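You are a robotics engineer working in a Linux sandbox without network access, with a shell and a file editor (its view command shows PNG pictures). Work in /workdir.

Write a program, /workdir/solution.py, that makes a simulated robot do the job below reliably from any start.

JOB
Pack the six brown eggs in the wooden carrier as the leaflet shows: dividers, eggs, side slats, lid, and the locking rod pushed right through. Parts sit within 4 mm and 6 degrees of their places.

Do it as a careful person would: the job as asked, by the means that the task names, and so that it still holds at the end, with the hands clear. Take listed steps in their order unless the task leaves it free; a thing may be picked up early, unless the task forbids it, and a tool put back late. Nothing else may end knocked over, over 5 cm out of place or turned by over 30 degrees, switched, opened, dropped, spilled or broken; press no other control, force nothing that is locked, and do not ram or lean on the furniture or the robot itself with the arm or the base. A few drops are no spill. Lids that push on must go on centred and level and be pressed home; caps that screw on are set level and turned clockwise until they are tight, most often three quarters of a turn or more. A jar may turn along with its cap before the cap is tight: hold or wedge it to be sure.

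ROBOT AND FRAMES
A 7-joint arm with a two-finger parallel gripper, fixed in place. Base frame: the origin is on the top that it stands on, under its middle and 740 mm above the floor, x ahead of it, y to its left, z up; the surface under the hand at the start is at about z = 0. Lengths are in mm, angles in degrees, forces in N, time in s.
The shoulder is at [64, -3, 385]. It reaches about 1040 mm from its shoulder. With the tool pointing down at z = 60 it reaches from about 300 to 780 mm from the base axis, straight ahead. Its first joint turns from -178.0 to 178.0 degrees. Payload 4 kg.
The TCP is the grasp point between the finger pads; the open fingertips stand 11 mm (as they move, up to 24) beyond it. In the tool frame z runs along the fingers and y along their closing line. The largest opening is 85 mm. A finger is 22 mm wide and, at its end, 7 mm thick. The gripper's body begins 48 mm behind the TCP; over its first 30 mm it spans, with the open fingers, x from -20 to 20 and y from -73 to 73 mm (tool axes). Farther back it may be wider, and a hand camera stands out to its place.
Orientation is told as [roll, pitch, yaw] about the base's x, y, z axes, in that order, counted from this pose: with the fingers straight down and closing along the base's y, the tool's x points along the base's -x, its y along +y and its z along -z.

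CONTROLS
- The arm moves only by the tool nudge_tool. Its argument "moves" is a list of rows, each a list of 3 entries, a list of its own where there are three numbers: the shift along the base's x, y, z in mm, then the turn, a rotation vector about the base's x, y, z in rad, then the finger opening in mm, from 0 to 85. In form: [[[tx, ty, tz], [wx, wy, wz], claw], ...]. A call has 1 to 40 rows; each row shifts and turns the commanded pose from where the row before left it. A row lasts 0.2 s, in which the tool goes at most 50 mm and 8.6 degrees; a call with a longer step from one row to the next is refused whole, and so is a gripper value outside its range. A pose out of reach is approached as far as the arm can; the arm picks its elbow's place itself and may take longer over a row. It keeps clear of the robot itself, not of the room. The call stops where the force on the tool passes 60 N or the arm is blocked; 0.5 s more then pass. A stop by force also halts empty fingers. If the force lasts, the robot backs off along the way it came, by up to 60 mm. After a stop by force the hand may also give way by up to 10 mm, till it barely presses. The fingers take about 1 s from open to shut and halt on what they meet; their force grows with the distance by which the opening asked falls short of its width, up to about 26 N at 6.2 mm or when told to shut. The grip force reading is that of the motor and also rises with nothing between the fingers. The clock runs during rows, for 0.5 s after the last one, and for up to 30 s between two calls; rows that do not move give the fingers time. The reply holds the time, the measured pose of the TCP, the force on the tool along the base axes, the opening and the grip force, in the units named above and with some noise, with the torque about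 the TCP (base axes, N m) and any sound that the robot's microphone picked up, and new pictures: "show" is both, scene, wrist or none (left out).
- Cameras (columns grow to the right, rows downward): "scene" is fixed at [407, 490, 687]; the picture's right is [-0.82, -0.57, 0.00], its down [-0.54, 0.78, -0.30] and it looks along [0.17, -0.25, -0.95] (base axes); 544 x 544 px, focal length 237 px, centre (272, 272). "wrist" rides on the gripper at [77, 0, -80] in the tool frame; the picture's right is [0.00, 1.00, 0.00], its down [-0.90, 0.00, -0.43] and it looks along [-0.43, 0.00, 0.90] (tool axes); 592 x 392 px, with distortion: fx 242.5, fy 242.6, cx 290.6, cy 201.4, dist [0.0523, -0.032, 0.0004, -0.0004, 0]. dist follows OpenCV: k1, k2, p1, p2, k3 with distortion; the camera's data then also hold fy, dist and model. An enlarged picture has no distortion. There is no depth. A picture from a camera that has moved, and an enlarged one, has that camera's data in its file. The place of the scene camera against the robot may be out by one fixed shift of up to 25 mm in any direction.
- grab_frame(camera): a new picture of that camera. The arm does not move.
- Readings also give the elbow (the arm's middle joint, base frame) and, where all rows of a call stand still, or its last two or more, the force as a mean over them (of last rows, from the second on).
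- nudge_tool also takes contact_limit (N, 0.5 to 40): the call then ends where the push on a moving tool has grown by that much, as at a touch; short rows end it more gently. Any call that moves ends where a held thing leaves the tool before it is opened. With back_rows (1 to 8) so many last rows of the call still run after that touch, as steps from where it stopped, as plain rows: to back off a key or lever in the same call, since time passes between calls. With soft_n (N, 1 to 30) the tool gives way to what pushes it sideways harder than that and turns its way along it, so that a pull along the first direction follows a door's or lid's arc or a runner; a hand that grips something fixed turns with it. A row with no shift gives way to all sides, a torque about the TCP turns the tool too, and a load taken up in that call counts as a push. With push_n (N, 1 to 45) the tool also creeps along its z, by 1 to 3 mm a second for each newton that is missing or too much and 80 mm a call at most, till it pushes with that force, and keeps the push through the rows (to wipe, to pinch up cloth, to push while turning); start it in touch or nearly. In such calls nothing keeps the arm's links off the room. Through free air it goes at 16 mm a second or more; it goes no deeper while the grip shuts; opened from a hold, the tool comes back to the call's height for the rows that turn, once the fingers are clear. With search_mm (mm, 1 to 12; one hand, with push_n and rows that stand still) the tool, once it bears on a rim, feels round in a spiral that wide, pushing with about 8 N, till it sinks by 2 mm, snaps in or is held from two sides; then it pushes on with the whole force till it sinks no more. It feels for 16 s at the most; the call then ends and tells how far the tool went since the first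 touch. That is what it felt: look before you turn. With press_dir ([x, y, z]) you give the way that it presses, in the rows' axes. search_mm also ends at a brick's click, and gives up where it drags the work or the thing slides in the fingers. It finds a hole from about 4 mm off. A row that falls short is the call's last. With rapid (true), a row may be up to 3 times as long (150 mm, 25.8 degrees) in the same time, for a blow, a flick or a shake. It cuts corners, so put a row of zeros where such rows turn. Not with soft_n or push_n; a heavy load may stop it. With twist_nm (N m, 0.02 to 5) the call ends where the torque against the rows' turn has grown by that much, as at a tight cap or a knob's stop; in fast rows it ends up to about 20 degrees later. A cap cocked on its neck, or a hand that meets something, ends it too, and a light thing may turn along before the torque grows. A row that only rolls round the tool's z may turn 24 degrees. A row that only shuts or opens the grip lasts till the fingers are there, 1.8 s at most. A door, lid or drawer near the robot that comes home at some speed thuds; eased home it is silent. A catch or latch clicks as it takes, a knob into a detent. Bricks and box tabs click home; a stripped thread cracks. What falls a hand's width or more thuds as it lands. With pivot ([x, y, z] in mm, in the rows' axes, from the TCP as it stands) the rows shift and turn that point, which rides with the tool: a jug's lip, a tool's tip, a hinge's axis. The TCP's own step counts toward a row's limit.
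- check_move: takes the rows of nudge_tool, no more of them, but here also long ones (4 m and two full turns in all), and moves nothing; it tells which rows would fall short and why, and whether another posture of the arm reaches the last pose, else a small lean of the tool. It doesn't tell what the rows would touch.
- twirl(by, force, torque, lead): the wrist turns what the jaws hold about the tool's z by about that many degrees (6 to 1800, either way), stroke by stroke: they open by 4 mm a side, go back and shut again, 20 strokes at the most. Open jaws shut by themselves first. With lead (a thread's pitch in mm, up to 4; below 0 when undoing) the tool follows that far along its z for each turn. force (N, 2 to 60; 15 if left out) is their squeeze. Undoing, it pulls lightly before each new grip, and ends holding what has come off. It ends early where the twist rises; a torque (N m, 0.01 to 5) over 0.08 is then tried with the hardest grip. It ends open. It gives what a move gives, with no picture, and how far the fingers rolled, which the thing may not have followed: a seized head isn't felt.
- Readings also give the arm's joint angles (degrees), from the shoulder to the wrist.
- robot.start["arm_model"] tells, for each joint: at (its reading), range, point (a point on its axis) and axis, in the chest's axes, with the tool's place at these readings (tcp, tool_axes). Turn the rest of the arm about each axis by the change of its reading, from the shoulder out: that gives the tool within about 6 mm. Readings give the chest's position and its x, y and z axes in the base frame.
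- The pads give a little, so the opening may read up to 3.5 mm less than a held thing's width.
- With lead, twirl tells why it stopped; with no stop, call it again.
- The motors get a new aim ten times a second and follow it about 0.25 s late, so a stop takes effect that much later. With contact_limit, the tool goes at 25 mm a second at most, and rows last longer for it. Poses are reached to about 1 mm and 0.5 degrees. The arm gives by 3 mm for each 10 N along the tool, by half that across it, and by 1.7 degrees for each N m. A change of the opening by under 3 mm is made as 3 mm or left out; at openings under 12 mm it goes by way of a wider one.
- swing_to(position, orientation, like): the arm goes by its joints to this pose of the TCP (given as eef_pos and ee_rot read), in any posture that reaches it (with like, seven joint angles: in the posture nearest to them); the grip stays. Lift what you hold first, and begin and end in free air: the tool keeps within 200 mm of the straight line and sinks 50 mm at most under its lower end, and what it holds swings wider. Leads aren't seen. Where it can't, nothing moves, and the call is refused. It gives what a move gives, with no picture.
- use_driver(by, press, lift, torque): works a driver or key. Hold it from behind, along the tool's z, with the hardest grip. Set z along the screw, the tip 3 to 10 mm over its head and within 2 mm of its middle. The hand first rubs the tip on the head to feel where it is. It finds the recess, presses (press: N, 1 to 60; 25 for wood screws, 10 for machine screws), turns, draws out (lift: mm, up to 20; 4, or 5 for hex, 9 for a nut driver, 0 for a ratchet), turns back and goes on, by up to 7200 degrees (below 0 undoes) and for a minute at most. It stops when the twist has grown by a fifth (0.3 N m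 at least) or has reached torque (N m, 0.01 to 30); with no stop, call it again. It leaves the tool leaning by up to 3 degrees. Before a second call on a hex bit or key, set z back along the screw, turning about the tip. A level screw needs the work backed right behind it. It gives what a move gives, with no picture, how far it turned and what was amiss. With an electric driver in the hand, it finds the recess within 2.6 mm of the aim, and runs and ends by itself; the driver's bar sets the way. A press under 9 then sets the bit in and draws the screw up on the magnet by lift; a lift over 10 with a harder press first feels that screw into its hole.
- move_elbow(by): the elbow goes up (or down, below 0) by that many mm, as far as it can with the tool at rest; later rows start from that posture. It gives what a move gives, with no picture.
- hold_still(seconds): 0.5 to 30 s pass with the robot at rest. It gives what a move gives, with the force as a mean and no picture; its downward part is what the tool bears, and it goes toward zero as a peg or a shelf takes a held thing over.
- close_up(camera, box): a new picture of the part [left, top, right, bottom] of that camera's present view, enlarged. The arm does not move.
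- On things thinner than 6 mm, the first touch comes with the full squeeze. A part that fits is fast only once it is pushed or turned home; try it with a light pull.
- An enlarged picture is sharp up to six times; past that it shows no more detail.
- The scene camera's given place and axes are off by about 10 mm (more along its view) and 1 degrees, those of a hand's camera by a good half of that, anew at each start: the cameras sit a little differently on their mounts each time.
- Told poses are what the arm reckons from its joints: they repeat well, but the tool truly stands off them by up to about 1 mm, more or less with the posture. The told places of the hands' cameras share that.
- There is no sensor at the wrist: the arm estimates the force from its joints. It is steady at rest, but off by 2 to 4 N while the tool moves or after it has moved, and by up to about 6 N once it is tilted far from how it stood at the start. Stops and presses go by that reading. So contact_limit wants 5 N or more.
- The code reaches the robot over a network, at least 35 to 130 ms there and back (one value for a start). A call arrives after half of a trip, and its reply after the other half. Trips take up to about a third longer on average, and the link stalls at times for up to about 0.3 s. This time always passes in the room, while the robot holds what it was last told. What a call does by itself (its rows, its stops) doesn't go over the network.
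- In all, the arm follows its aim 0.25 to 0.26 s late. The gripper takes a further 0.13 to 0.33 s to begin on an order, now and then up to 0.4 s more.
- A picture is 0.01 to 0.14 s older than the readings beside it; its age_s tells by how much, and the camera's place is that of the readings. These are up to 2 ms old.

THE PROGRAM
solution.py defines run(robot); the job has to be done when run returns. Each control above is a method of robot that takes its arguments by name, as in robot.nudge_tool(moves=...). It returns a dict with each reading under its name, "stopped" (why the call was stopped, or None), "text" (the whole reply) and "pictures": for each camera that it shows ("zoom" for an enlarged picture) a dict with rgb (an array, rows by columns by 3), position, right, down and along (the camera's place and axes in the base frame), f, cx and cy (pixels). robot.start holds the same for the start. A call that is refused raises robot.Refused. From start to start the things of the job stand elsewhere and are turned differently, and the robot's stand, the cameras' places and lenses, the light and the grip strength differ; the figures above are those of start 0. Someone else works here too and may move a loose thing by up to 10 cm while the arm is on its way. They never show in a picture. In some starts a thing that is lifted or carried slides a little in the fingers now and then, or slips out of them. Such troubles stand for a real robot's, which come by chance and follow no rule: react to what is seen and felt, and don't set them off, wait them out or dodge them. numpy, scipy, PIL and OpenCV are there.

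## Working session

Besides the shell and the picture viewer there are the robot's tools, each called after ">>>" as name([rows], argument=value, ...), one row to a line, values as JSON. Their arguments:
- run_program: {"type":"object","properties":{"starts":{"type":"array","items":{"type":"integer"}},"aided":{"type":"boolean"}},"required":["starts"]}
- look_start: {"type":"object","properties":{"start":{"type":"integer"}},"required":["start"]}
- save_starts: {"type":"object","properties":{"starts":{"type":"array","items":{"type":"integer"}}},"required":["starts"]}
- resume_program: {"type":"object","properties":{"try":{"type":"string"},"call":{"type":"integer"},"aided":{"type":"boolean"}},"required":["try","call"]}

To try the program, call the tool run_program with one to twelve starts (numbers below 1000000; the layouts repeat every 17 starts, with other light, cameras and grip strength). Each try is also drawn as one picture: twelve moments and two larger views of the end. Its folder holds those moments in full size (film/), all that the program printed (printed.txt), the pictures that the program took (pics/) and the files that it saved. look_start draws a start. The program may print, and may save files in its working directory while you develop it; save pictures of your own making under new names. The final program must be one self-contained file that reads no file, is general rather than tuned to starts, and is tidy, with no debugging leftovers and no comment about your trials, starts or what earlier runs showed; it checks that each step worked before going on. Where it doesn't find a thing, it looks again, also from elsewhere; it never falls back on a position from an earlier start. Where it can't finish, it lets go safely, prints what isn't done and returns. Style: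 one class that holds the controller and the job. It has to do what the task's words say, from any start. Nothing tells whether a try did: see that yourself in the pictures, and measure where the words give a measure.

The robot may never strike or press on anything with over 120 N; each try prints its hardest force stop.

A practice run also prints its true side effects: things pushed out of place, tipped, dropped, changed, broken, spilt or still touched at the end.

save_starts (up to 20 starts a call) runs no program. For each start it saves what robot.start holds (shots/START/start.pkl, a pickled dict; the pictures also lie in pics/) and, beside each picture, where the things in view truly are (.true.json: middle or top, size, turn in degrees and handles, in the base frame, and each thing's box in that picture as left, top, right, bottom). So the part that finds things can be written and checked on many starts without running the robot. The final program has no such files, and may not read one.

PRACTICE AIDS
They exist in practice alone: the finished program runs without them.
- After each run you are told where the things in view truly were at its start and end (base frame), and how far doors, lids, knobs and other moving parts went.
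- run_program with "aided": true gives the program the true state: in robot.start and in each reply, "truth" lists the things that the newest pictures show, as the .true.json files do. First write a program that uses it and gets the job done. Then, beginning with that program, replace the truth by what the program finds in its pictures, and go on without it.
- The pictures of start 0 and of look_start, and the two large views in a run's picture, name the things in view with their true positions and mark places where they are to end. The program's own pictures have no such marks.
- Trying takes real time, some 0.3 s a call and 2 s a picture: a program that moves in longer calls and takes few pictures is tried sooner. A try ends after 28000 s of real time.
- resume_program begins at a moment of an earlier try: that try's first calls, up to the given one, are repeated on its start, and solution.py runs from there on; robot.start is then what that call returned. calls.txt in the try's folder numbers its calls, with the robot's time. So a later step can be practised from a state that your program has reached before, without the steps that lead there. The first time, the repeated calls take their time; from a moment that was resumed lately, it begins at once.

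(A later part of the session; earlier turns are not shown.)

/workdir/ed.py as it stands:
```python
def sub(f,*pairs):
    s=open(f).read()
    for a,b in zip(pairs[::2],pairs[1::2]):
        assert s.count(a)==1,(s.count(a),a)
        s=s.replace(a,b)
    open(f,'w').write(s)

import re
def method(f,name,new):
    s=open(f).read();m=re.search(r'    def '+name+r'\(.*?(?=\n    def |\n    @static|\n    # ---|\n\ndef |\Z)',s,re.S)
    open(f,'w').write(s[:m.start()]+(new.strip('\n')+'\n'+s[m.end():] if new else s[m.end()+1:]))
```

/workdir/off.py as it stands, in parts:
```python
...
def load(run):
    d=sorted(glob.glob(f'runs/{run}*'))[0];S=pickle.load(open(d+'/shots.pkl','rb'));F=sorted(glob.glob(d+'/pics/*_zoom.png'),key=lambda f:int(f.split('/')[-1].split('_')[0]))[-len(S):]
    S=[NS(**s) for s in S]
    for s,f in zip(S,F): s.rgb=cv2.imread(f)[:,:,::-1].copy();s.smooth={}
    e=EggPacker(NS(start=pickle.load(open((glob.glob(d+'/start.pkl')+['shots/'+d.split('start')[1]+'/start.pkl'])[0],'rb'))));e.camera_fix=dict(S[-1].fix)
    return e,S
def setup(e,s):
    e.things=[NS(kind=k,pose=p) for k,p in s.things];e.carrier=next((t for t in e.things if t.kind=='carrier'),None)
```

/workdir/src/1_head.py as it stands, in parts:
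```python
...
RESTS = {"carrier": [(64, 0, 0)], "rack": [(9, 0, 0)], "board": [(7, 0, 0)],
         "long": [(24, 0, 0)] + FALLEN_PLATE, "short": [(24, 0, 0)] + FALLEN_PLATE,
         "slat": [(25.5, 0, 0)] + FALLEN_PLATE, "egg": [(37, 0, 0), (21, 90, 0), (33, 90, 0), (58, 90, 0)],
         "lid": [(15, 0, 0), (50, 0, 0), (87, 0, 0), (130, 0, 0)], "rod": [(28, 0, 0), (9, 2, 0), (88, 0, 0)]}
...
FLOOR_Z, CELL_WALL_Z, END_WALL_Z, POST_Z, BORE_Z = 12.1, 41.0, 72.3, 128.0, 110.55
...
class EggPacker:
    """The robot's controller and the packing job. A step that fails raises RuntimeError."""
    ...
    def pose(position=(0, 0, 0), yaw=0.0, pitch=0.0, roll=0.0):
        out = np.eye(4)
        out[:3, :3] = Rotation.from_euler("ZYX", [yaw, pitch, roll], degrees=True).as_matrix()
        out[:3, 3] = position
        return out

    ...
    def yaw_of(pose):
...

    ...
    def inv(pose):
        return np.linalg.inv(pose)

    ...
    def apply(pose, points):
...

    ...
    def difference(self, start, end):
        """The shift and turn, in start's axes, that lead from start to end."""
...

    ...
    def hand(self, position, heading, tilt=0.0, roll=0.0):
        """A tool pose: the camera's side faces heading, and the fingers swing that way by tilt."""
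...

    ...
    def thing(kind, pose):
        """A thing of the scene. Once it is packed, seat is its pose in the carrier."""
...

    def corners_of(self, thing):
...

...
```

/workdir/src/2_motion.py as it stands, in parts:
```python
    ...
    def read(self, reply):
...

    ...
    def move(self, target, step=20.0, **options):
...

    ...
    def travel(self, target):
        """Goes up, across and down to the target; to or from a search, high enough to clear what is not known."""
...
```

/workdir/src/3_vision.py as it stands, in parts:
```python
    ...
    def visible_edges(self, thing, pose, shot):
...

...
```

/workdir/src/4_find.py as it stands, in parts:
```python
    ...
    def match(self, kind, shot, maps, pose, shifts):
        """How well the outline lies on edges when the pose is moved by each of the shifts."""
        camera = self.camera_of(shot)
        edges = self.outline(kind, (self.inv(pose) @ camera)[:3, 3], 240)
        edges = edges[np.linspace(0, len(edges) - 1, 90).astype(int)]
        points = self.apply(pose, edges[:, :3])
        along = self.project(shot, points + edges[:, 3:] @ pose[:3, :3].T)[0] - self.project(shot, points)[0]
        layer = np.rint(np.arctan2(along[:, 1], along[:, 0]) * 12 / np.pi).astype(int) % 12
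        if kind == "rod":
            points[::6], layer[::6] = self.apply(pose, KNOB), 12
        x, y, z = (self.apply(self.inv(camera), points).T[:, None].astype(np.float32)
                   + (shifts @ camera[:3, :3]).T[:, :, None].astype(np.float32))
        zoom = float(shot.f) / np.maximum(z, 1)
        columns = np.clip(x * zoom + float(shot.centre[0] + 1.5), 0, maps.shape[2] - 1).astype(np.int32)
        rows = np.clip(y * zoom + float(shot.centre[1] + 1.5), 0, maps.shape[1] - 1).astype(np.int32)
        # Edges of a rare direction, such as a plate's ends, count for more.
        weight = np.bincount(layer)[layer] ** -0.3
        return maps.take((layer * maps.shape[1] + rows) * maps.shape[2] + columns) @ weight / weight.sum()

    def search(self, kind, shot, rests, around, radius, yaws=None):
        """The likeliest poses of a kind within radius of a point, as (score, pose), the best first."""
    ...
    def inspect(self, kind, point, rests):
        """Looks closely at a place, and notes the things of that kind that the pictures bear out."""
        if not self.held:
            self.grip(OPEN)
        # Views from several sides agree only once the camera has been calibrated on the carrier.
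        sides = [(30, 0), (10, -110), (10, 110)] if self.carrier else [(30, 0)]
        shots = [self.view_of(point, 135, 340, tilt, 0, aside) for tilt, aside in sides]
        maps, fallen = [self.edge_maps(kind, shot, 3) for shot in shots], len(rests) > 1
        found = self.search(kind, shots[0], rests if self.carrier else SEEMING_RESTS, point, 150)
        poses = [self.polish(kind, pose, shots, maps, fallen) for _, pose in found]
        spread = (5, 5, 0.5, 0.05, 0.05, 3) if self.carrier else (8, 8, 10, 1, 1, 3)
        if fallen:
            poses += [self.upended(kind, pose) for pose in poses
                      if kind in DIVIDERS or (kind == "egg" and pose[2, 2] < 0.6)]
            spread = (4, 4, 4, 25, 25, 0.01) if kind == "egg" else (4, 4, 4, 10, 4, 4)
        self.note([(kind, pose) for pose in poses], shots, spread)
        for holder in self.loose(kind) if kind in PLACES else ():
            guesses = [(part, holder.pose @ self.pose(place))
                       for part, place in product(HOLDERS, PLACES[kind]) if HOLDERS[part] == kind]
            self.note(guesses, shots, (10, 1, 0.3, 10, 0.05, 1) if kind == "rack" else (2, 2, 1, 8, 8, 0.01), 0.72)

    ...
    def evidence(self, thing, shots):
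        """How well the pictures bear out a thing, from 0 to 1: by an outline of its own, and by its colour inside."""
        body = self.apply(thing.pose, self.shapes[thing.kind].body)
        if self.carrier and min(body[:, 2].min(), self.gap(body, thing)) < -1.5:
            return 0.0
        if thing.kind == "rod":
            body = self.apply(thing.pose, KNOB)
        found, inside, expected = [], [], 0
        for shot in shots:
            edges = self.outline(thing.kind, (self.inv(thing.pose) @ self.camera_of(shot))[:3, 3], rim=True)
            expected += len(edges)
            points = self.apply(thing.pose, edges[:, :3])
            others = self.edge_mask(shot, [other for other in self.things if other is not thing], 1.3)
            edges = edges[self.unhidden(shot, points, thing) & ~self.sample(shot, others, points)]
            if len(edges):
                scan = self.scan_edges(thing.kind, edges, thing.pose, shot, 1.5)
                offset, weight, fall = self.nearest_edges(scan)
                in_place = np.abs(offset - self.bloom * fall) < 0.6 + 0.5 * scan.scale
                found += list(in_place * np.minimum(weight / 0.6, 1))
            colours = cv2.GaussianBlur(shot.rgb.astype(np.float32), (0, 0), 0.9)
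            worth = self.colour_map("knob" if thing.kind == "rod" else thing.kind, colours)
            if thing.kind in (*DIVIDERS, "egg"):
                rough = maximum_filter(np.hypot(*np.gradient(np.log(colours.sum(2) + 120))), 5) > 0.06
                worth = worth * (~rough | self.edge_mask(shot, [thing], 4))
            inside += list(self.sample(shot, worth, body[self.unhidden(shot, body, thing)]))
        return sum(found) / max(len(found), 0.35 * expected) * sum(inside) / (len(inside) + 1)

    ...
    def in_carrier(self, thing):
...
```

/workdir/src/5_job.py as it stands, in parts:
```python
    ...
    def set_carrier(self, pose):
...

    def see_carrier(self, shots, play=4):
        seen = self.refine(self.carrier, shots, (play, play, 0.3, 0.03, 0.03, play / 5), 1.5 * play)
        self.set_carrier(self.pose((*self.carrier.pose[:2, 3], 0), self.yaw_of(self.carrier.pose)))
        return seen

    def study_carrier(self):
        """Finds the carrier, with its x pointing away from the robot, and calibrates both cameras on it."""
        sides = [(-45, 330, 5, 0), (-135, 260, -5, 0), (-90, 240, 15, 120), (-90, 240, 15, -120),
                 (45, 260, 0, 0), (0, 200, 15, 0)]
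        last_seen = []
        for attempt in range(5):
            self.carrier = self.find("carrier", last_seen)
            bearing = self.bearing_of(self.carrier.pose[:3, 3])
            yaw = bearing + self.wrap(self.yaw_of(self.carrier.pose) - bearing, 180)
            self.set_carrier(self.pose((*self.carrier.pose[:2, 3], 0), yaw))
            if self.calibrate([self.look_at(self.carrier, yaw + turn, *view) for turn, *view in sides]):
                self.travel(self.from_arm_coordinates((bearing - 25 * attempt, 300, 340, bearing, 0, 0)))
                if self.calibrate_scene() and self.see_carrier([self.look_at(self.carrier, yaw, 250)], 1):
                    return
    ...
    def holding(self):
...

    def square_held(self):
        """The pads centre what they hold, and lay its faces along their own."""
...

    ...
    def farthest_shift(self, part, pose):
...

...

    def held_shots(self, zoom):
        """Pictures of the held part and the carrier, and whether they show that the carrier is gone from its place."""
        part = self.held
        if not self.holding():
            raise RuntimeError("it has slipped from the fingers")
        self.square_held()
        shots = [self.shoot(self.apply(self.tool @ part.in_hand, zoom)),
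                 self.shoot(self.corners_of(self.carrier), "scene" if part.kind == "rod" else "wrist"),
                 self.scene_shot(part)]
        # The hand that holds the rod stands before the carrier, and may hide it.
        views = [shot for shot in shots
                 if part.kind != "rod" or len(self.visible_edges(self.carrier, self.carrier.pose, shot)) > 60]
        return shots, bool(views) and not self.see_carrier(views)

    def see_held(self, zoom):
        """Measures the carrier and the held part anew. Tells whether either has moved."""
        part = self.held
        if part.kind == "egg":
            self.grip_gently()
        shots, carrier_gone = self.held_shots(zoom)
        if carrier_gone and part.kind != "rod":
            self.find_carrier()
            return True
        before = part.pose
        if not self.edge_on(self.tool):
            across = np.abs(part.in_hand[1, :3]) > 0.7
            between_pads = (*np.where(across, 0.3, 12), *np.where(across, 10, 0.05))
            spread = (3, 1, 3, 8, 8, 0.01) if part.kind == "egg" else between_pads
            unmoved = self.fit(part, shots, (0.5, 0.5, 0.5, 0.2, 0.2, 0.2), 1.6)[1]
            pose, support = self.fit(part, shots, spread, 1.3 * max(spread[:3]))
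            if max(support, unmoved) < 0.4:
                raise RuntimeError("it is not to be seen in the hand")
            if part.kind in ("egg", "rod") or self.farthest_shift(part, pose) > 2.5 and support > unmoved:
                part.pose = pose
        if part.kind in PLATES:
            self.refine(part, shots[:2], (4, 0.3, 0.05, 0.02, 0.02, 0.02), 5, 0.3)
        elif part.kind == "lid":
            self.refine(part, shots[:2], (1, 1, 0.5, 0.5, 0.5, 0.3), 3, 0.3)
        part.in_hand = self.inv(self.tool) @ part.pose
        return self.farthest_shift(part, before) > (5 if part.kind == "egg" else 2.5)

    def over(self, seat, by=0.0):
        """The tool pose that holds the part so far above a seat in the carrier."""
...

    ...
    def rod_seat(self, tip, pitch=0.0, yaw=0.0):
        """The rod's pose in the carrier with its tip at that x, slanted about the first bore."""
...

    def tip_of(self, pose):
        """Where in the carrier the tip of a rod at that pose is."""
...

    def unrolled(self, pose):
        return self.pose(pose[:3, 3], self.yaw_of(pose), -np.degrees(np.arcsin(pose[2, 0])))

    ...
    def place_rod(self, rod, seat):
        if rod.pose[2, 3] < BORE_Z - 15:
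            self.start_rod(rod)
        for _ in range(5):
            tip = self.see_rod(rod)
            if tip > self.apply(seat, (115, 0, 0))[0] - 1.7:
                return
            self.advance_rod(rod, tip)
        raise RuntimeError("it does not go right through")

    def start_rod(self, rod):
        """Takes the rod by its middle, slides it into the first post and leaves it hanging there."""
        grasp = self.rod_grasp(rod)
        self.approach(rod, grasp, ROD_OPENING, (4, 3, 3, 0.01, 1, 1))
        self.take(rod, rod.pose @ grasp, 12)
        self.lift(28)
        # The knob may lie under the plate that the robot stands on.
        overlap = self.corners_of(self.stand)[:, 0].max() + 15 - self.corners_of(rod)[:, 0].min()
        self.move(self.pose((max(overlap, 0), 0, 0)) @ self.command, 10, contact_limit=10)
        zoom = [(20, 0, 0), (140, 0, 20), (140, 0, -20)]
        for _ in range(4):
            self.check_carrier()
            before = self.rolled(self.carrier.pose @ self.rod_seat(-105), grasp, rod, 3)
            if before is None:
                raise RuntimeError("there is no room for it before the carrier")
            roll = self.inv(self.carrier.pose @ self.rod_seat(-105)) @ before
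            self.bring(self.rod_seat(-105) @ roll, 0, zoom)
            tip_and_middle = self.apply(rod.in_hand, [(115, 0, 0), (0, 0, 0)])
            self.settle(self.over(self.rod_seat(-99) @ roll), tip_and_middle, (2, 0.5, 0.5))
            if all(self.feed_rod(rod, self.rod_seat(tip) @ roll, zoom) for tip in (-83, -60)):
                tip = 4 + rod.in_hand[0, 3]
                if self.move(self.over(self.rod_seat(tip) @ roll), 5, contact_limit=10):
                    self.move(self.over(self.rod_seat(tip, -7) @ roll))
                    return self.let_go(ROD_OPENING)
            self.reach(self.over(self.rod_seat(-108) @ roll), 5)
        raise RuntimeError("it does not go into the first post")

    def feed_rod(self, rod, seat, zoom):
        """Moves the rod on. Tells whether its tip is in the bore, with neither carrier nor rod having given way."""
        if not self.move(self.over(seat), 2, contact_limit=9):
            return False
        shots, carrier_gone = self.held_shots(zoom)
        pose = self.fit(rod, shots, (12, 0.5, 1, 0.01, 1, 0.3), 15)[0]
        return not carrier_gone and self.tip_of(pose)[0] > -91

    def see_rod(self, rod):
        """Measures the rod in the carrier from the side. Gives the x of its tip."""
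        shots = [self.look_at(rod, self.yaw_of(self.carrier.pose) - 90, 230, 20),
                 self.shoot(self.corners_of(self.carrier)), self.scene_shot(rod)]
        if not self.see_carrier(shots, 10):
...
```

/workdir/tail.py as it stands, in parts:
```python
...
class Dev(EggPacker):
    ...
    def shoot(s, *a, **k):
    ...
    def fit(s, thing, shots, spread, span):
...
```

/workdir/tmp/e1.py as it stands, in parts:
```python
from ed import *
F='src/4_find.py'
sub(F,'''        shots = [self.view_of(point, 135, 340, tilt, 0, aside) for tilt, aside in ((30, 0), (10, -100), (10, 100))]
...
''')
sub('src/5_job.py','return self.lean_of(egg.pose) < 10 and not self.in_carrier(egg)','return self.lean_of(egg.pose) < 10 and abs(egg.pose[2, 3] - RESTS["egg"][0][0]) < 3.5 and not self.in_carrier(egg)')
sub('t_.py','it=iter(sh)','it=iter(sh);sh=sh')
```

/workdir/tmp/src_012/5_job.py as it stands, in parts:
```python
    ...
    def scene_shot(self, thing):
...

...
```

```bash
cd /workdir && python3 - <<'E'
from ed import *
f="src/5_job.py"
method(f,"held_shots",'''
    def held_shots(self, zoom):
        """Pictures of these points of the held part, of the carrier, and of the whole part."""
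        part = self.held
        if not self.holding():
            raise RuntimeError("it has slipped from the fingers")
        self.square_held()
        return [self.shoot(self.apply(self.tool @ part.in_hand, zoom)),
                self.shoot(self.corners_of(self.carrier), "scene" if part.kind == "rod" else "wrist"),
                self.scene_shot(part)]

    def showing_carrier(self, shots):
        """Those of the pictures in which the hand does not hide nearly all of the carrier."""
        return [shot for shot in shots if len(self.visible_edges(self.carrier, self.carrier.pose, shot)) > 40]
''')
sub(f,'''        shots, carrier_gone = self.held_shots(zoom)
        if carrier_gone and part.kind != "rod":
''','''        shots = self.held_shots(zoom)
        if part.kind == "rod":
            self.see_carrier(self.showing_carrier(shots))
        elif not self.see_carrier(shots):
''')
method(f,"feed_rod",'''
    def feed_rod(self, rod, seat, zoom):
        """Moves the rod on. Tells whether its tip is in the bore, with neither carrier nor rod having given way."""
        if not self.move(self.over(seat), 2, contact_limit=9):
            return False
        shots = self.held_shots(zoom)
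        views = self.showing_carrier(shots)
        carrier, support = self.fit(self.carrier, views, (12, 1, 0.3, 0.03, 0.03, 0.3), 15)
        pushed = self.difference(self.carrier.pose, carrier)[0]
        tip = self.tip_of(self.fit(rod, shots, (12, 0.5, 1, 0.01, 1, 0.3), 15)[0])[0]
        return (support > 0.3 or not views) and tip - pushed > -91
''')
E
cat > var.py <<'E'
KINDS = ("lid", "rod")
ORACLE = False
SEED = 0
LOW = False
DROPS = {}
Dev.miss = 1
def _f(s, rod, seat, zoom):
    if s.miss:
        s.miss = 0; s.move(s.pose(9 * s.carrier.pose[:3, 1]) @ s.command); seat = s.pose((0, 9, 0)) @ seat
    r = EggPacker.feed_rod(s, rod, seat, zoom); print("FED", r); return r
Dev.feed_rod = _f
_run = Dev.study_carrier
def _sc(s):
    _run(s)
    for lead in ((0, 330, 37), (170, 480, 37), (-120, 420, 37)):
        print("LEAFLET"); s.inspect("egg", s.apply(s.pose((*s.carrier.pose[:2, 3], 0), 45), lead), RESTS["egg"][:1])
        s.travel(s.hand(s.apply(s.pose((*s.carrier.pose[:2, 3], 0), 45), (260, 100, 150) if lead[0] >= 0 else (-220, 30, 150)), 20))
Dev.study_carrier = _sc
E
./mk.sh tail.py var.py
```

```text
(no output)
```

>>> run_program(starts=[112,115,114,110], aided=true)

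```text
start 112: the program ran to its end; ended at 535 s after 287 calls; force stops 0; side effects: none; picture: runs/032_start112/film.png
truly, at the start (base frame, mm): egg carrier middle [488.0, 32.0, 64.0], turned 47.0 degrees; long divider middle [332.0, -226.0, 24.0], turned 44.0 degrees; short divider middle [388.0, -283.0, 24.0], turned 44.0 degrees; side slat middle [304.0, -197.0, 26.0], turned 44.0 degrees; short divider middle [360.0, -254.0, 24.0], turned 44.0 degrees; side slat middle [276.0, -169.0, 26.0], turned 44.0 degrees; brown egg middle [692.0, 107.0, 37.0], turned 45.0 degrees; brown egg middle [745.0, 160.0, 37.0], turned 45.0 degrees; brown egg middle [798.0, 212.0, 37.0], turned 45.0 degrees; brown egg middle [745.0, 53.0, 37.0], turned 45.0 degrees; brown egg middle [798.0, 106.0, 37.0], turned 45.0 degrees; brown egg middle [851.0, 159.0, 37.0], turned 45.0 degrees; carrier lid middle [685.0, 340.0, 15.0], turned 53.0 degrees; locking rod middle [227.0, -60.0, 28.0], turned -21.0 degrees; slotted board middle [332.0, -226.0, 9.0], turned 44.0 degrees
truly, at the end (base frame, mm): egg carrier middle [515.0, 57.0, 64.0], turned 47.0 degrees; long divider middle [332.0, -226.0, 24.0], turned 44.0 degrees; short divider middle [388.0, -283.0, 24.0], turned 44.0 degrees; side slat middle [304.0, -197.0, 26.0], turned 44.0 degrees; short divider middle [360.0, -254.0, 24.0], turned 44.0 degrees; side slat middle [276.0, -169.0, 26.0], turned 44.0 degrees; brown egg middle [692.0, 107.0, 37.0], turned 45.0 degrees; brown egg middle [745.0, 160.0, 37.0], turned 45.0 degrees; brown egg middle [798.0, 212.0, 37.0], turned 45.0 degrees; brown egg middle [745.0, 53.0, 37.0], turned 45.0 degrees; brown egg middle [798.0, 106.0, 37.0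], turned 45.0 degrees; brown egg middle [851.0, 159.0, 37.0], turned 45.0 degrees; carrier lid middle [516.0, 57.0, 87.0], turned 47.0 degrees; locking rod middle [512.0, 53.0, 109.0], turned 137.0 degrees; carrier leaflet middle [386.0, 352.0, 133.0], turned 50.0 degrees; egg board middle [771.0, 133.0, 7.0], turned 45.0 degrees

start 115: the program ran to its end; ended at 582 s after 346 calls; force stops 0; side effects: none; picture: runs/032_start115/film.png
truly, at the start (base frame, mm): egg carrier middle [487.0, 75.0, 64.0], turned 68.0 degrees; long divider middle [300.0, -199.0, 24.0], turned 43.0 degrees; short divider middle [354.0, -258.0, 24.0], turned 43.0 degrees; side slat middle [273.0, -169.0, 26.0], turned 43.0 degrees; short divider middle [327.0, -228.0, 24.0], turned 43.0 degrees; side slat middle [246.0, -140.0, 26.0], turned 43.0 degrees; brown egg middle [665.0, 166.0, 37.0], turned 55.0 degrees; brown egg middle [708.0, 227.0, 37.0], turned 55.0 degrees; brown egg middle [752.0, 288.0, 37.0], turned 55.0 degrees; brown egg middle [726.0, 123.0, 37.0], turned 55.0 degrees; brown egg middle [770.0, 184.0, 37.0], turned 55.0 degrees; brown egg middle [813.0, 245.0, 37.0], turned 55.0 degrees; carrier lid middle [604.0, 343.0, 15.0], turned 42.0 degrees; locking rod middle [225.0, 14.0, 28.0], turned -48.0 degrees; carrier leaflet middle [281.0, 326.0, 133.0], turned 48.0 degrees
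truly, at the end (base frame, mm): egg carrier middle [491.0, 86.0, 64.0], turned 68.0 degrees; long divider middle [300.0, -199.0, 24.0], turned 43.0 degrees; short divider middle [354.0, -258.0, 24.0], turned 43.0 degrees; side slat middle [273.0, -169.0, 26.0], turned 43.0 degrees; short divider middle [327.0, -228.0, 24.0], turned 43.0 degrees; side slat middle [246.0, -140.0, 26.0], turned 43.0 degrees; brown egg middle [665.0, 166.0, 37.0], turned 55.0 degrees; brown egg middle [708.0, 227.0, 37.0], turned 55.0 degrees; brown egg middle [752.0, 288.0, 37.0], turned 55.0 degrees; brown egg middle [726.0, 123.0, 37.0], turned 55.0 degrees; brown egg middle [770.0, 184.0, 37.0], turned 55.0 degrees; brown egg middle [813.0, 245.0, 37.0], turned 55.0 degrees; carrier lid middle [491.0, 86.0, 87.0], turned 68.0 degrees; locking rod middle [489.0, 82.0, 109.0], turned 158.0 degrees; carrier leaflet middle [281.0, 326.0, 133.0], turned 48.0 degrees; rod rest middle [224.0, 14.0, 15.0], turned 42.0 degrees

start 114: the program ran to its end; ended at 1122 s after 498 calls; force stops 0; side effects: none; picture: runs/032_start114/film.png
truly, at the start (base frame, mm): egg carrier middle [468.0, 121.0, 64.0], turned 47.0 degrees; long divider middle [340.0, -176.0, 24.0], turned 59.0 degrees; short divider middle [409.0, -217.0, 24.0], turned 59.0 degrees; side slat middle [305.0, -156.0, 26.0], turned 59.0 degrees; short divider middle [374.0, -196.0, 24.0], turned 59.0 degrees; side slat middle [271.0, -135.0, 26.0], turned 59.0 degrees; brown egg middle [636.0, 167.0, 37.0], turned 45.0 degrees; brown egg middle [689.0, 220.0, 37.0], turned 45.0 degrees; brown egg middle [743.0, 273.0, 37.0], turned 45.0 degrees; brown egg middle [689.0, 114.0, 37.0], turned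 45.0 degrees; brown egg middle [742.0, 167.0, 37.0], turned 45.0 degrees; brown egg middle [796.0, 219.0, 37.0], turned 45.0 degrees; carrier lid middle [633.0, 361.0, 15.0], turned 38.0 degrees; locking rod middle [257.0, -40.0, 28.0], turned -45.0 degrees; egg board middle [715.0, 193.0, 7.0], turned 45.0 degrees; slotted board middle [340.0, -176.0, 9.0], turned 59.0 degrees
truly, at the end (base frame, mm): egg carrier middle [481.0, 133.0, 64.0], turned 46.0 degrees; long divider middle [340.0, -176.0, 24.0], turned 59.0 degrees; short divider middle [409.0, -217.0, 24.0], turned 59.0 degrees; side slat middle [305.0, -156.0, 26.0], turned 59.0 degrees; short divider middle [374.0, -196.0, 24.0], turned 59.0 degrees; side slat middle [271.0, -135.0, 26.0], turned 59.0 degrees; brown egg middle [636.0, 167.0, 37.0], turned 45.0 degrees; brown egg middle [690.0, 220.0, 37.0], turned 45.0 degrees; brown egg middle [743.0, 273.0, 37.0], turned 45.0 degrees; brown egg middle [689.0, 114.0, 37.0], turned 45.0 degrees; brown egg middle [742.0, 167.0, 37.0], turned 45.0 degrees; brown egg middle [796.0, 219.0, 37.0], turned 45.0 degrees; carrier lid middle [482.0, 133.0, 87.0], turned 46.0 degrees; locking rod middle [399.0, 46.0, 105.0], turned 177.0 degrees; rod rest middle [256.0, -41.0, 15.0], turned 46.0 degrees; slotted board middle [340.0, -176.0, 9.0], turned 59.0 degrees

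start 110: the program ran to its end; ended at 1053 s after 468 calls; force stops 0; side effects: none; picture: runs/032_start110/film.png
truly, at the start (base frame, mm): egg carrier middle [470.0, 81.0, 64.0], turned 24.0 degrees; long divider middle [319.0, -140.0, 24.0], turned 29.0 degrees; short divider middle [358.0, -210.0, 24.0], turned 29.0 degrees; side slat middle [299.0, -105.0, 26.0], turned 29.0 degrees; short divider middle [338.0, -175.0, 24.0], turned 29.0 degrees; side slat middle [279.0, -71.0, 26.0], turned 29.0 degrees; brown egg middle [642.0, 147.0, 37.0], turned 49.0 degrees; brown egg middle [691.0, 203.0, 37.0], turned 49.0 degrees; brown egg middle [741.0, 259.0, 37.0], turned 49.0 degrees; brown egg middle [698.0, 97.0, 37.0], turned 49.0 degrees; brown egg middle [748.0, 153.0, 37.0], turned 49.0 degrees; brown egg middle [797.0, 210.0, 37.0], turned 49.0 degrees; carrier lid middle [626.0, 390.0, 15.0], turned 21.0 degrees; locking rod middle [227.0, 25.0, 28.0], turned -43.0 degrees; slotted board middle [319.0, -140.0, 9.0], turned 29.0 degrees; egg board middle [719.0, 178.0, 7.0], turned 49.0 degrees
truly, at the end (base frame, mm): egg carrier middle [498.0, 92.0, 64.0], turned 23.0 degrees; long divider middle [319.0, -140.0, 24.0], turned 29.0 degrees; short divider middle [358.0, -210.0, 24.0], turned 29.0 degrees; side slat middle [299.0, -105.0, 26.0], turned 29.0 degrees; short divider middle [338.0, -175.0, 24.0], turned 29.0 degrees; side slat middle [279.0, -71.0, 26.0], turned 29.0 degrees; brown egg middle [642.0, 147.0, 37.0], turned 49.0 degrees; brown egg middle [691.0, 203.0, 37.0], turned 49.0 degrees; brown egg middle [741.0, 259.0, 37.0], turned 49.0 degrees; brown egg middle [698.0, 97.0, 37.0], turned 49.0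 degrees; brown egg middle [748.0, 153.0, 37.0], turned 49.0 degrees; brown egg middle [797.0, 210.0, 37.0], turned 49.0 degrees; carrier lid middle [498.0, 93.0, 87.0], turned 23.0 degrees; locking rod middle [377.0, 39.0, 104.0], turned -126.0 degrees; carrier leaflet middle [238.0, 292.0, 133.0], turned 49.0 degrees; rod rest middle [226.0, 25.0, 15.0], turned 47.0 degrees
```

```bash
cd /workdir; python3 ev.py 032 500; for s in 112 114 110; do echo == $s; sed -n '/RESULT lid/,$p' runs/032_start$s/printed.txt | grep -E "FED|feed_rod|Trouble|REFIND|see_rod|see_carrier" | sed 's/ev 0.00//;s/  */ /g' | cut -c1-150 | head -26; done
```

```text
032_start110/printed.txt LEAFLET LEAFLET LEAFLET REFUSED swing_to {'position': [-21.4, 311.4, 315.0], 'orient +lid170 FED True FED True T231:carrier is no longer where was. REFIND carrier S Stopped: no locking rod was found. Not done: locking rod.
032_start112/printed.txt LEAFLET LEAFLET LEAFLET +lid169 FED True FED False REFIND carrier FED True FED True +rod286 DONE
032_start114/printed.txt LEAFLET LEAFLET LEAFLET REFUSED swing_to {'position': [-23.1, 349.8, 315.0], 'orient +lid169 FED True FED True T229:carrier is no longer where was. REFIND carrier S Stopped: no locking rod was found. Not done: locking rod.
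032_start115/printed.txt LEAFLET LEAFLET LEAFLET +lid165 FED False FED False FED True FED True +rod345 DONE
== 112
 fit carrier [49, 50] see_carrier sup 0.80 d[ 0.37 -0.18 -0.01 0. 0.01 -0.01] -> [488.38 31.88 -0.01 46.95 0.01 -0.01] 
 fit carrier [51, 52, 53] see_carrier sup 0.81 d[ 0.58 0.27 0.28 0.02 -0. -0.01] -> [488.58 32.49 0.28 46.97 -0. -0.01] 
 fit carrier [55, 56] see_carrier sup 0.78 d[-0.59 -0.31 0. -0.03 0. -0.01] -> [488.4 31.84 0. 46.94 0. -0.01] 
 fit carrier [57, 58, 59] feed_rod sup 0.40 d[ 4.94 0.43 -0.1 -0.49 -0.01 -0.01] -> [491.46 35.74 -0.1 46.44 -0.01 -0.01] 
 fit rod [57, 58, 59] feed_rod sup 0.88 d[ 1.11 0.27 0.05 0.22 -0.39 -0. ] -> [ 347.61 -105.5 111.19 47.22 -0.41 -0. ] hand [ 8.04 0.27 -13.64 0.22 -0
FED True
 fit carrier [60, 61, 62] feed_rod sup 0.29 d[ 1.73 -1.51 0.08 -0.05 0. -0. ] -> [490.68 32.08 0.08 46.89 0. -0. ] 
 fit rod [60, 61, 62] feed_rod sup 0.78 d[-0.81 0.29 0.42 0.27 -0.65 -0. ] -> [367.78 -96.65 110.87 47.37 -0.77 0.1 ] hand [ 6.12 0.29 -13.26 0.27 -0.
FED False
 fit carrier [63, 64] see_carrier sup 0.24 d[ 1.45 -1.58 0.04 -0.02 -0. -0. ] -> [490.54 31.82 0.04 46.91 -0. -0. ] 
REFIND carrier
 fit carrier [68, 69, 70] see_carrier sup 0.79 d[-0.06 0.35 0.23 -0.05 0. -0.01] -> [515.27 57.22 0.23 46.6 0. -0.01] 
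 fit carrier [72, 73] see_carrier sup 0.79 d[-0.42 -0.15 0.03 -0.02 0.01 -0.01] -> [515.08 56.81 0.03 46.58 0.01 -0.01] 
 fit carrier [74, 75, 76] feed_rod sup 0.81 d[ 0.22 0.27 0.02 0.04 0.01 -0.01] -> [515.04 57.15 0.02 46.62 0.01 -0.01] 
 fit rod [74, 75, 76] feed_rod sup 0.96 d[ 1.78 0.29 -0.29 0.17 -0.23 -0. ] -> [380.25 -85.55 109.99 46.67 -0.25 -0.2 ] hand [ 9.74 0.29 -13.63 0.17 -
FED True
 fit carrier [77, 78, 79] feed_rod sup 0.74 d[ 0.1 0.17 -0.04 0.02 0.01 -0.01] -> [515.03 56.99 -0.04 46.6 0.01 -0.01] 
 fit rod [77, 78, 79] feed_rod sup 0.98 d[ 0.97 0.23 -0.5 0.25 -0.37 -0. ] -> [395.84 -68.98 109.87 46.76 -0.39 -0.2 ] hand [ 8.93 0.23 -13.85 0.25 -0
FED True
 fit carrier [80, 81, 82] see_carrier sup 0.70 d[-0.32 0.2 -0.03 -0.04 0.01 -0.01] -> [514.72 56.71 -0.03 46.54 0.01 -0.01] 
 fit rod [80, 81, 82] see_rod sup 0.92 d[ 1.23 0.6 -0.51 0.32 -1.45 -0. ] -> [444.36 -16.67 108.39 46.86 -9.45 -0.05] 
 fit rod [80, 81, 82] see_rod sup 0.62 d[ 4.06 0.58 -1.21 0.52 -3.75 -0.02] -> [446.19 -14.76 109.34 47.07 -3.75 -0.02] 
 fit carrier [84, 85] see_carrier sup 0.78 d[ 0.19 -0.16 -0.06 -0.08 0.01 -0.02] -> [514.96 56.74 -0.06 46.47 0.01 -0.02] 
 fit carrier [86, 87, 88] see_carrier sup 0.79 d[-0.17 0.23 -0.1 0.07 -0. -0.01] -> [514.68 56.77 -0.1 46.53 -0. -0.01] 
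 fit rod [86, 87, 88] see_rod sup 0.63 d[ 0.86 -0.86 -1.16 -0.05 2.08 -0. ] -> [512.41 53.13 121.43 46.48 -5.92 0.01] 
 fit rod [86, 87, 88] see_rod sup 0.96 d[-0.02 -0.35 -1.48 0.21 0.14 0. ] -> [511.89 53.33 109.07 46.75 0.14 0. ] 
== 114
 fit carrier [49, 50] see_carrier sup 0.78 d[ 0.14 -0.19 0.05 -0.09 -0. -0. ] -> [468.55 120.41 0.05 46.73 -0. -0. ] 
 fit carrier [52, 53] see_carrier sup 0.79 d[-0.09 -0.04 0.04 0.02 -0. -0. ] -> [468.52 120.31 0.04 46.75 -0. -0. ] 
 fit carrier [55, 56] see_carrier sup 0.77 d[ 0.01 -0. 0.04 -0.01 -0. -0.01] -> [468.52 120.31 0.04 46.75 -0. -0.01] 
 fit carrier [57, 58, 59] feed_rod sup 0.44 d[ 1.2 0.18 -0.11 -0.28 -0.01 -0.01] -> [469.21 121.31 -0.11 46.47 -0.01 -0.01] 
 fit rod [57, 58, 59] feed_rod sup 0.81 d[-0.11 0.18 -0.01 0.05 -0.18 -0. ] -> [325.95 -17.98 110.93 46.55 -0.1 0.1 ] hand [ 10.05 0.18 -14.15 0.05 -0
FED True
 fit carrier [60, 61, 62] feed_rod sup 0.30 d[ 5.12 0.47 -0.11 -0.3 -0. -0.01] -> [471.69 124.37 -0.11 46.44 -0. -0.01] 
 fit rod [60, 61, 62] feed_rod sup 0.60 d[-4.38 0.14 -1.34 0.11 1.18 0. ] -> [345.21 -10.09 109.21 46.91 1.27 0.1 ] hand [ 5.78 0.14 -15.49 0.11 1.17 
FED True
 fit carrier [63, 64, 65] see_carrier sup 0.31 d[ 1.24 -0.38 -0.12 -0.36 0. -0. ] -> [469.65 120.95 -0.12 46.38 0. -0. ] 
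Trouble with the locking rod: the carrier is no longer where it was.
 fit carrier [66, 67] see_carrier sup 0.33 d[ 4.74 0.14 0.03 -0.29 0. -0. ] -> [471.67 123.86 0.03 46.45 0. -0. ] 
REFIND carrier
== 110
 fit carrier [49, 50] see_carrier sup 0.87 d[ 0.27 -0.33 0. -0.03 0. 0. ] -> [469.23 80.58 0. 23.98 0. 0. ] 
 fit carrier [52, 53] see_carrier sup 0.88 d[-0.06 -0.06 -0.02 0. 0. 0.01] -> [469.2 80.5 -0.02 23.98 0. 0.01] 
 fit carrier [55, 56] see_carrier sup 0.88 d[ 0.01 0.01 -0.02 -0. 0. 0.01] -> [469.2 80.52 -0.02 23.98 0. 0.01] 
 fit carrier [58, 59] see_carrier sup 0.88 d[ 0.05 -0.04 -0.08 -0. -0. 0. ] -> [469.26 80.5 -0.08 23.98 -0. 0. ] 
 fit carrier [61, 62] feed_rod sup 0.52 d[ 1.55 -0.04 0.03 -0.43 0. 0. ] -> [470.7 81.09 0.03 23.55 0. 0. ] 
 fit rod [60, 61, 62] feed_rod sup 0.93 d[-0.17 0.02 0.54 0.14 0.02 0. ] -> [284.04 8.15 111.11 24.3 0.01 16. ] hand [ 9.32 0.02 -16.13 0.14 -0.47 -0.
FED True
 fit carrier [63, 64, 65] feed_rod sup 0.32 d[ 2.37 -2.05 -0.1 -0.03 0. 0.01] -> [472.26 79.59 -0.1 23.95 0. 0.01] 
 fit rod [63, 64, 65] feed_rod sup 0.92 d[-0.45 0.08 0.64 0.03 -0.06 0. ] -> [309.4 9.34 111.62 23.97 -0.03 16. ] hand [ 9.05 0.08 -16.04 0.03 -0.55 -
FED True
 fit carrier [66, 67, 68] see_carrier sup 0.28 d[-0.56 -0.46 0. -1.01 -0. 0. ] -> [468.94 79.85 0. 22.96 -0. 0. ] 
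Trouble with the locking rod: the carrier is no longer where it was.
 fit carrier [69, 70] see_carrier sup 0.36 d[-4.89 -0.44 -0.02 -0.84 0. 0. ] -> [464.97 78.11 -0.02 23.14 0. 0. ] 
REFIND carrier
```

```bash
cd /workdir && python3 - <<'E'
import glob,re
v=[]
for f in sorted(glob.glob("runs/0*/printed.txt")):
    if not 14<=int(f[5:8])<=31: continue
    L=open(f).read().split("\n")
    for a,b in zip(L,L[1:]):
        if "fit carrier" in a and "see_carrier" in a and "fit rod" in b and "see_held" in b: v.append((float(re.search(r"sup (\S+)",a)[1]),f[5:-12]))
v.sort(); print(len(v),len({d for _,d in v}),v[:14])
E
sed -n '/RESULT lid/,$p' runs/032_start115/printed.txt | grep -E "FED|feed_rod|Trouble|REFIND|stopped" | sed 's/ev 0.00//;s/  */ /g' | cut -c1-130 | head -14; sed -n 221,234p src/1_head.py
```

```text
144 26 [(0.67, '020_start44'), (0.67, '020_start44'), (0.69, '022_start55'), (0.7, '020_start44'), (0.7, '022_start55'), (0.71, '022_start55'), (0.71, '022_start55'), (0.72, '020_start47'), (0.72, '022_start40'), (0.72, '022_start55'), (0.72, '022_start55'), (0.72, '023_start102'), (0.73, '022_start40'), (0.73, '022_start44')]
 fit carrier [60] feed_rod sup 0.02 d[ 1.95 0.01 0. -0. 0. -0. ] -> [487.35 76.59 0. 68.22 0. -0. ] 
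 fit rod [60, 61, 62] feed_rod sup 0.98 d[ 0.34 0.22 -0.1 -0.05 -0.52 0. ] -> [ 405.13 -105.2 110.82 68.05 -0.62 0.1 ] hand [ 10.2
FED False
 fit carrier [74] feed_rod sup 0.15 d[ 4.13 0.02 0. -0.01 0. 0. ] -> [490.02 83.15 0. 67.91 0. 0. ] 
 fit rod [74, 75, 76] feed_rod sup 0.96 d[-0.04 0.18 -0.28 -0.02 0.12 -0. ] -> [ 414.25 -104.14 110.41 67.78 0.15 0.1 ] hand [ 10.
FED False
 fit carrier [88] feed_rod sup 1.00 d[-0.22 0.16 -0.08 0.09 0. -0. ] -> [491.63 85.49 -0.08 67.83 0. -0. ] 
 fit rod [88, 89, 90] feed_rod sup 0.98 d[ 0.29 0.19 -0.06 0.02 0.32 0. ] -> [417.18 -97.07 110.89 67.62 0.44 0.1 ] hand [ 11.18 0
FED True
 fit carrier [91] feed_rod sup 0.59 d[-0.19 0.07 -0.04 0.11 0. -0. ] -> [491.73 85.48 -0.04 67.85 0. -0. ] 
 fit rod [91, 92, 93] feed_rod sup 0.95 d[ 0.49 0.2 -0.14 -0. 0.32 -0. ] -> [424.94 -75.68 110.3 67.6 0.44 0.1 ] hand [ 11.39 0.2 
FED True
    def make_shape(self, kind):
        """A kind's boxes, its edges, the corners and middle of its bounds, and points inside its body."""
        boxes = self.mirrored(BOXES[kind], in_x=kind != "rod")
        edges = [self.box_edges(boxes, 4.0)]
        if kind == "carrier":
            edges += [self.circle((x, y, FLOOR_Z), CUP_RADIUS, 2) for x, y in CELLS]
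            edges += [self.circle((x, 0, BORE_Z), BORE_RADIUS, 0) for x in (-95, -85, 85, 95)]
        low, high = boxes[:, :, 0].min(0), boxes[:, :, 1].max(0)
        random = np.random.default_rng(0)
        cloud = random.uniform(low, high, (5000, 3))
        return SimpleNamespace(boxes=boxes, edges=random.permutation(np.vstack(edges)), high=high,
                               corners=np.array(list(product(*zip(low, high)))), middle=(low + high) / 2,
                               body=cloud[self.box_distance(boxes, cloud) < (-5 if kind == "egg" else -1.5)][:200])
```

```bash
cd /workdir && sed -n 72,144p src/3_vision.py; sed -n 1,40p off.py
```

```text
        """
        points = edges[:, :3]
        pixels, depth = self.project(shot, self.apply(pose, points))
        along = self.project(shot, self.apply(pose, points + 0.1 * edges[:, 3:]))[0] - pixels
        length = np.linalg.norm(along, axis=1) + 1e-9
        along /= length[:, None]
        normal = along[:, ::-1] * (1, -1)
        scale = shot.f / depth
        step = np.maximum(span * scale, 3.0) / 12
        blur = max(0.7, round(float(np.median(step)) * 1.4) / 2)
        if blur not in shot.smooth:
            shot.smooth[blur] = cv2.GaussianBlur(shot.rgb.astype(np.float32), (0, 0), blur)
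        across = (step[:, None] * np.arange(-13, 14))[:, :, None] * normal[:, None]
        colours = 0
        for aside in (-1.3 * blur, 0, 1.3 * blur):
            grid = ((pixels + aside * along)[:, None] + across).astype(np.float32)
            colours += cv2.remap(shot.smooth[blur], grid, None, cv2.INTER_CUBIC, borderMode=cv2.BORDER_REPLICATE) / 3
        if kind in GREEN:
            tones = self.green_tones(colours)
            gain = maximum_filter1d(self.colour_map(kind, colours[:, 1:-1]), 2 * int(3 * blur / np.median(step)) + 3)
        else:
            tones, gain = colours, 160 / (colours[:, 1:-1].max(2) + 40)
        contrast = gain * np.linalg.norm(tones[:, 2:] - tones[:, :-2], axis=2)
        contrast *= ((length > 0.03 * scale) * np.hypot(blur, 1) / step)[:, None]
        moved = [self.apply(self.twist(0.01 * unit), points) for unit in np.eye(6)]
        moved.append(points + np.sign(points) * (0, 0.01, 0))
        slopes = [((self.project(shot, self.apply(pose, each))[0] - pixels) * normal).sum(1) / 0.01 for each in moved]
        return SimpleNamespace(points=points, pixels=pixels, normal=normal, scale=scale, step=step,
                               contrast=contrast, light=colours.sum(2), slopes=np.column_stack(slopes))

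    @staticmethod
    def nearest_edges(scan):
        """For each scan line its likeliest edge: offset in pixels, weight, and how far the light falls there.

        Blur makes the bright side of an edge look larger, in proportion to that fall.
        """
        contrast = scan.contrast
        inner = contrast[:, 1:-1]
        peaks = (inner >= contrast[:, 2:]) & (inner > contrast[:, :-2])
        score = peaks * inner * np.exp(-0.5 * (np.arange(-11, 12) / 7) ** 2)
        best, row = score.argmax(1) + 1, np.arange(len(contrast))
        before, peak, after = contrast[row, best - 1], contrast[row, best], contrast[row, best + 1]
        between = 0.5 * (before - after) / np.minimum(before - 2 * peak + after, -1e-6)
        aside = np.ceil(2 / scan.step).astype(int)
        near, far = (scan.light[row, np.clip(best + 1 + side * aside, 0, 26)] for side in (-1, 1))
        offset = (best - 12 + np.clip(between, -0.5, 0.5)) * scan.step
        return offset, np.clip(peak / 45, 0, 1) * peaks.any(1), (near - far) / (near + far + 5)

    @staticmethod
    def joined(scans):
        return SimpleNamespace(**{key: np.concatenate([vars(scan)[key] for scan in scans]) for key in vars(scans[0])})

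    @staticmethod
    def best_trial(scan, spread, span):
        """Of many small changes of pose, the one that lays the edges on the most contrast."""
        sway = np.abs(scan.slopes[:, :6] / scan.scale[:, None])
        limit = np.minimum(spread, 0.8 * span / (np.percentile(sway, 97, axis=0) + 1e-6))
        rows = np.arange(0, len(scan.step), len(scan.step) // 700 + 1)
        worth = scan.contrast / (scan.contrast + 40)

        def best(trials):
            columns = np.rint(trials * limit @ (scan.slopes / scan.step[:, None])[rows, :6].T).astype(int)
            return trials[(worth[rows, np.clip(columns + 12, 0, 24)].sum(1) - (trials ** 2).sum(1)).argmax()]

        cloud = np.random.default_rng(0).uniform(-1, 1, (2000, 6))
        cloud[0] = 0
        trial = best(cloud)
        for size in (0.5, 0.25):
            trial = best(np.clip(trial + size * cloud[:500], -1, 1))
            for unit in np.eye(6):
                trial = best(np.clip(trial + np.linspace(-2, 2, 81)[:, None] * unit, -1, 1))
        return trial

import pickle,time,numpy as np,glob,sys
from types import SimpleNamespace as NS
exec(''.join(open(f).read() for f in sorted(glob.glob('src/[0-9]*.py'))))
np.set_printoptions(suppress=True,precision=2,linewidth=200)
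six=lambda T:np.array([*T[:3,3],*Rotation.from_matrix(T[:3,:3]).as_euler('ZYX',degrees=True)])
def load(run):
    d=sorted(glob.glob(f'runs/{run}*'))[0];S=pickle.load(open(d+'/shots.pkl','rb'));F=sorted(glob.glob(d+'/pics/*_zoom.png'),key=lambda f:int(f.split('/')[-1].split('_')[0]))[-len(S):]
    S=[NS(**s) for s in S]
    for s,f in zip(S,F): s.rgb=cv2.imread(f)[:,:,::-1].copy();s.smooth={}
    e=EggPacker(NS(start=pickle.load(open((glob.glob(d+'/start.pkl')+['shots/'+d.split('start')[1]+'/start.pkl'])[0],'rb'))));e.camera_fix=dict(S[-1].fix)
    return e,S
def setup(e,s):
    e.things=[NS(kind=k,pose=p) for k,p in s.things];e.carrier=next((t for t in e.things if t.kind=='carrier'),None)
```

```bash
cd /workdir && python3 - <<'E'
from ed import *
f="src/5_job.py"
method(f,"see_carrier",'''
    def see_carrier(self, shots, play=4):
        """Measures the carrier, and tells whether it was seen.

        Half of its edges still fit when it has slid along one of its sides, so a poor fit is tried from nearby too.
        """
        known, spread = self.carrier.pose, (play, play, 0.3, 0.03, 0.03, play / 5)
        pose, support = self.fit(self.carrier, shots, spread, 1.5 * play)
        seen, fits = support >= 0.45, []
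        for by, way in product((-24, -18, -12, -6, 6, 12, 18, 24), np.eye(3)[:2]) if support < 0.62 else ():
            self.set_carrier(known @ self.pose(by * way))
            fits.append(self.fit(self.carrier, shots, (4, 4, 0.3, 0.03, 0.03, 2), 6))
        other, better = max(fits, key=lambda each: each[1], default=(None, 0))
        if better > max(0.6, support + 0.1):
            pose, seen = other, True
        self.set_carrier(self.pose((*pose[:2, 3], 0), self.yaw_of(pose)) if seen else known)
        return seen
''')
method(f,"feed_rod",'''
    def feed_rod(self, rod, seat, zoom):
        """Moves the rod on. Tells whether its tip is in the bore, with neither carrier nor rod having given way."""
        if not self.move(self.over(seat), 2, contact_limit=9):
            return False
        shots, known = self.held_shots(zoom), self.carrier.pose
        if self.showing_carrier(shots[1:]):
            steady = self.see_carrier(shots[1:]) and self.farthest_shift(self.carrier, known) < 4
        else:
            steady = not self.showing_carrier(shots) or self.fit(self.carrier, shots[:1], np.full(6, 0.1), 3)[1] > 0.3
        return steady and self.tip_of(self.fit(rod, shots, (12, 0.5, 1, 0.01, 1, 0.3), 16)[0])[0] > -91
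''')
sub(f,'''        if rod.pose[2, 3] < BORE_Z - 15:
''','''        if not self.threaded(rod):
''','''    def unrolled(self, pose):''','''    def threaded(self, thing):
        """Whether the thing is a rod that passes through the carrier's first bore."""
        along, *aside = self.apply(self.inv(thing.pose) @ self.carrier.pose, (-90, 0, BORE_Z))
        return thing.kind == "rod" and abs(along) < 115 and np.hypot(*aside) < 5

    def unrolled(self, pose):''')
sub("src/4_find.py",'''        if self.carrier and min(body''','''        if self.carrier and not self.threaded(thing) and min(body''',
'''            spread = (4, 4, 4, 25, 25, 0.01) if kind''','''            if kind == "rod":
                poses += [self.carrier.pose @ self.rod_seat(*each) for each in product(range(-17, 112, 8), (-9, 0.7))]
            spread = (4, 4, 4, 25, 25, 0.01) if kind''')
E
cat > tmp/sc.py <<'E'
exec(open("off.py").read())
for run,idss in (("032_start112",([58,59],[61,62],[63,64],[75,76])),("032_start114",([58,59],[61,62],[63,64,65])),("032_start110",([61,62],[64,65],[66,67,68])),("032_start115",([60],[74],[88],[91])),("031_start115",([80],[83])),("031_start112",([77],[80])),("031_start119",([77],[80]))):
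    e,S=load(run)
    for ids in idss:
        setup(e,S[ids[0]])
        for t in e.things: t.seat=e.inv(e.carrier.pose)@t.pose if t.kind in("lid","slat") and e.in_carrier(t) else None
        e.bloom=0.3; k=e.carrier.pose; t0=time.time(); sh=[S[i] for i in ids]
        if len(ids)==1: print(run,ids,"wrist",round(e.fit(e.carrier,sh,np.full(6,.1),3)[1],2),round(e.fit(e.carrier,sh,(1.5,1.5,.3,.03,.03,.3),3)[1],2)); continue
        print(run,ids,e.see_carrier(sh),e.difference(k,e.carrier.pose),round(time.time()-t0,1))
E
python3 tmp/sc.py
```

```text
032_start112 [58, 59] True [14.32 -0.1   0.    0.    0.   -0.6 ] 2.3
032_start112 [61, 62] False [0. 0. 0. 0. 0. 0.] 2.3
032_start112 [63, 64] False [0. 0. 0. 0. 0. 0.] 1.9
032_start112 [75, 76] True [0.05 0.09 0.   0.   0.   0.02] 0.1
032_start114 [58, 59] True [11.12  0.13  0.    0.    0.   -0.25] 2.1
032_start114 [61, 62] True [20.29  0.26  0.    0.    0.   -0.87] 2.2
032_start114 [63, 64, 65] True [17.65 -0.64  0.    0.    0.   -0.49] 2.3
032_start110 [61, 62] True [11.7   0.01  0.    0.    0.   -0.44] 1.9
032_start110 [64, 65] False [0. 0. 0. 0. 0. 0.] 1.8
032_start110 [66, 67, 68] False [0. 0. 0. 0. 0. 0.] 2.3
032_start115 [60] wrist 0.02 0.02
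032_start115 [74] wrist 0.04 0.04
032_start115 [88] wrist 1.0 1.0
032_start115 [91] wrist 0.6 0.57
031_start115 [80] wrist 1.0 1.0
031_start115 [83] wrist 0.58 0.58
031_start112 [77] wrist 0.71 1.0
031_start112 [80] wrist 0.54 0.48
031_start119 [77] wrist 0.72 1.0
031_start119 [80] wrist 0.46 0.49
```

```bash
cd /workdir && python3 - <<'E'
from ed import *
f="src/5_job.py"
method(f,"showing_carrier",'''
    def shows_carrier(self, shot):
        """Whether enough of the carrier is in the picture and not hidden by the hand."""
        return len(self.visible_edges(self.carrier, self.carrier.pose, shot)) > 40
''')
sub(f,'''        if part.kind == "rod":
            self.see_carrier(self.showing_carrier(shots))
        elif not self.see_carrier(shots):
''','''        if self.shows_carrier(shots[1]) and not self.see_carrier(shots) and part.kind != "rod":
''','''        if self.showing_carrier(shots[1:]):
''','''        if self.shows_carrier(shots[1]):
''','''            steady = not self.showing_carrier(shots) or self.fit(self.carrier, shots[:1], np.full(6, 0.1), 3)[1] > 0.3
''','''            support = self.fit(self.carrier, shots[:1], (1.5, 1.5, 0.3, 0.03, 0.03, 0.3), 3)[1]
            steady = support > 0.3 or not self.shows_carrier(shots[0])
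''')
E
cat > var.py <<'E'
KINDS = ("lid", "rod")
ORACLE = False
SEED = 0
LOW = False
DROPS = {}
Dev.miss = 1; Dev.fails = [1, 0, 1]
def _f(s, rod, seat, zoom):
    if s.miss:
        s.miss = 0; s.move(s.pose(9 * s.carrier.pose[:3, 1]) @ s.command); seat = s.pose((0, 9, 0)) @ seat
    r = EggPacker.feed_rod(s, rod, seat, zoom); print("FED", r); return r
Dev.feed_rod = _f
def _sr(s, rod):
    if s.fails and s.fails.pop(0): raise RuntimeError("injected")
    return EggPacker.see_rod(s, rod)
Dev.see_rod = _sr
def _sh(s, shot):
    n = len(s.visible_edges(s.carrier, s.carrier.pose, shot))
    if s.held.kind != "rod": print("  edges", n)
    return EggPacker.shows_carrier(s, shot)
Dev.shows_carrier = _sh
E
./mk.sh tail.py var.py
```

```text
(no output)
```

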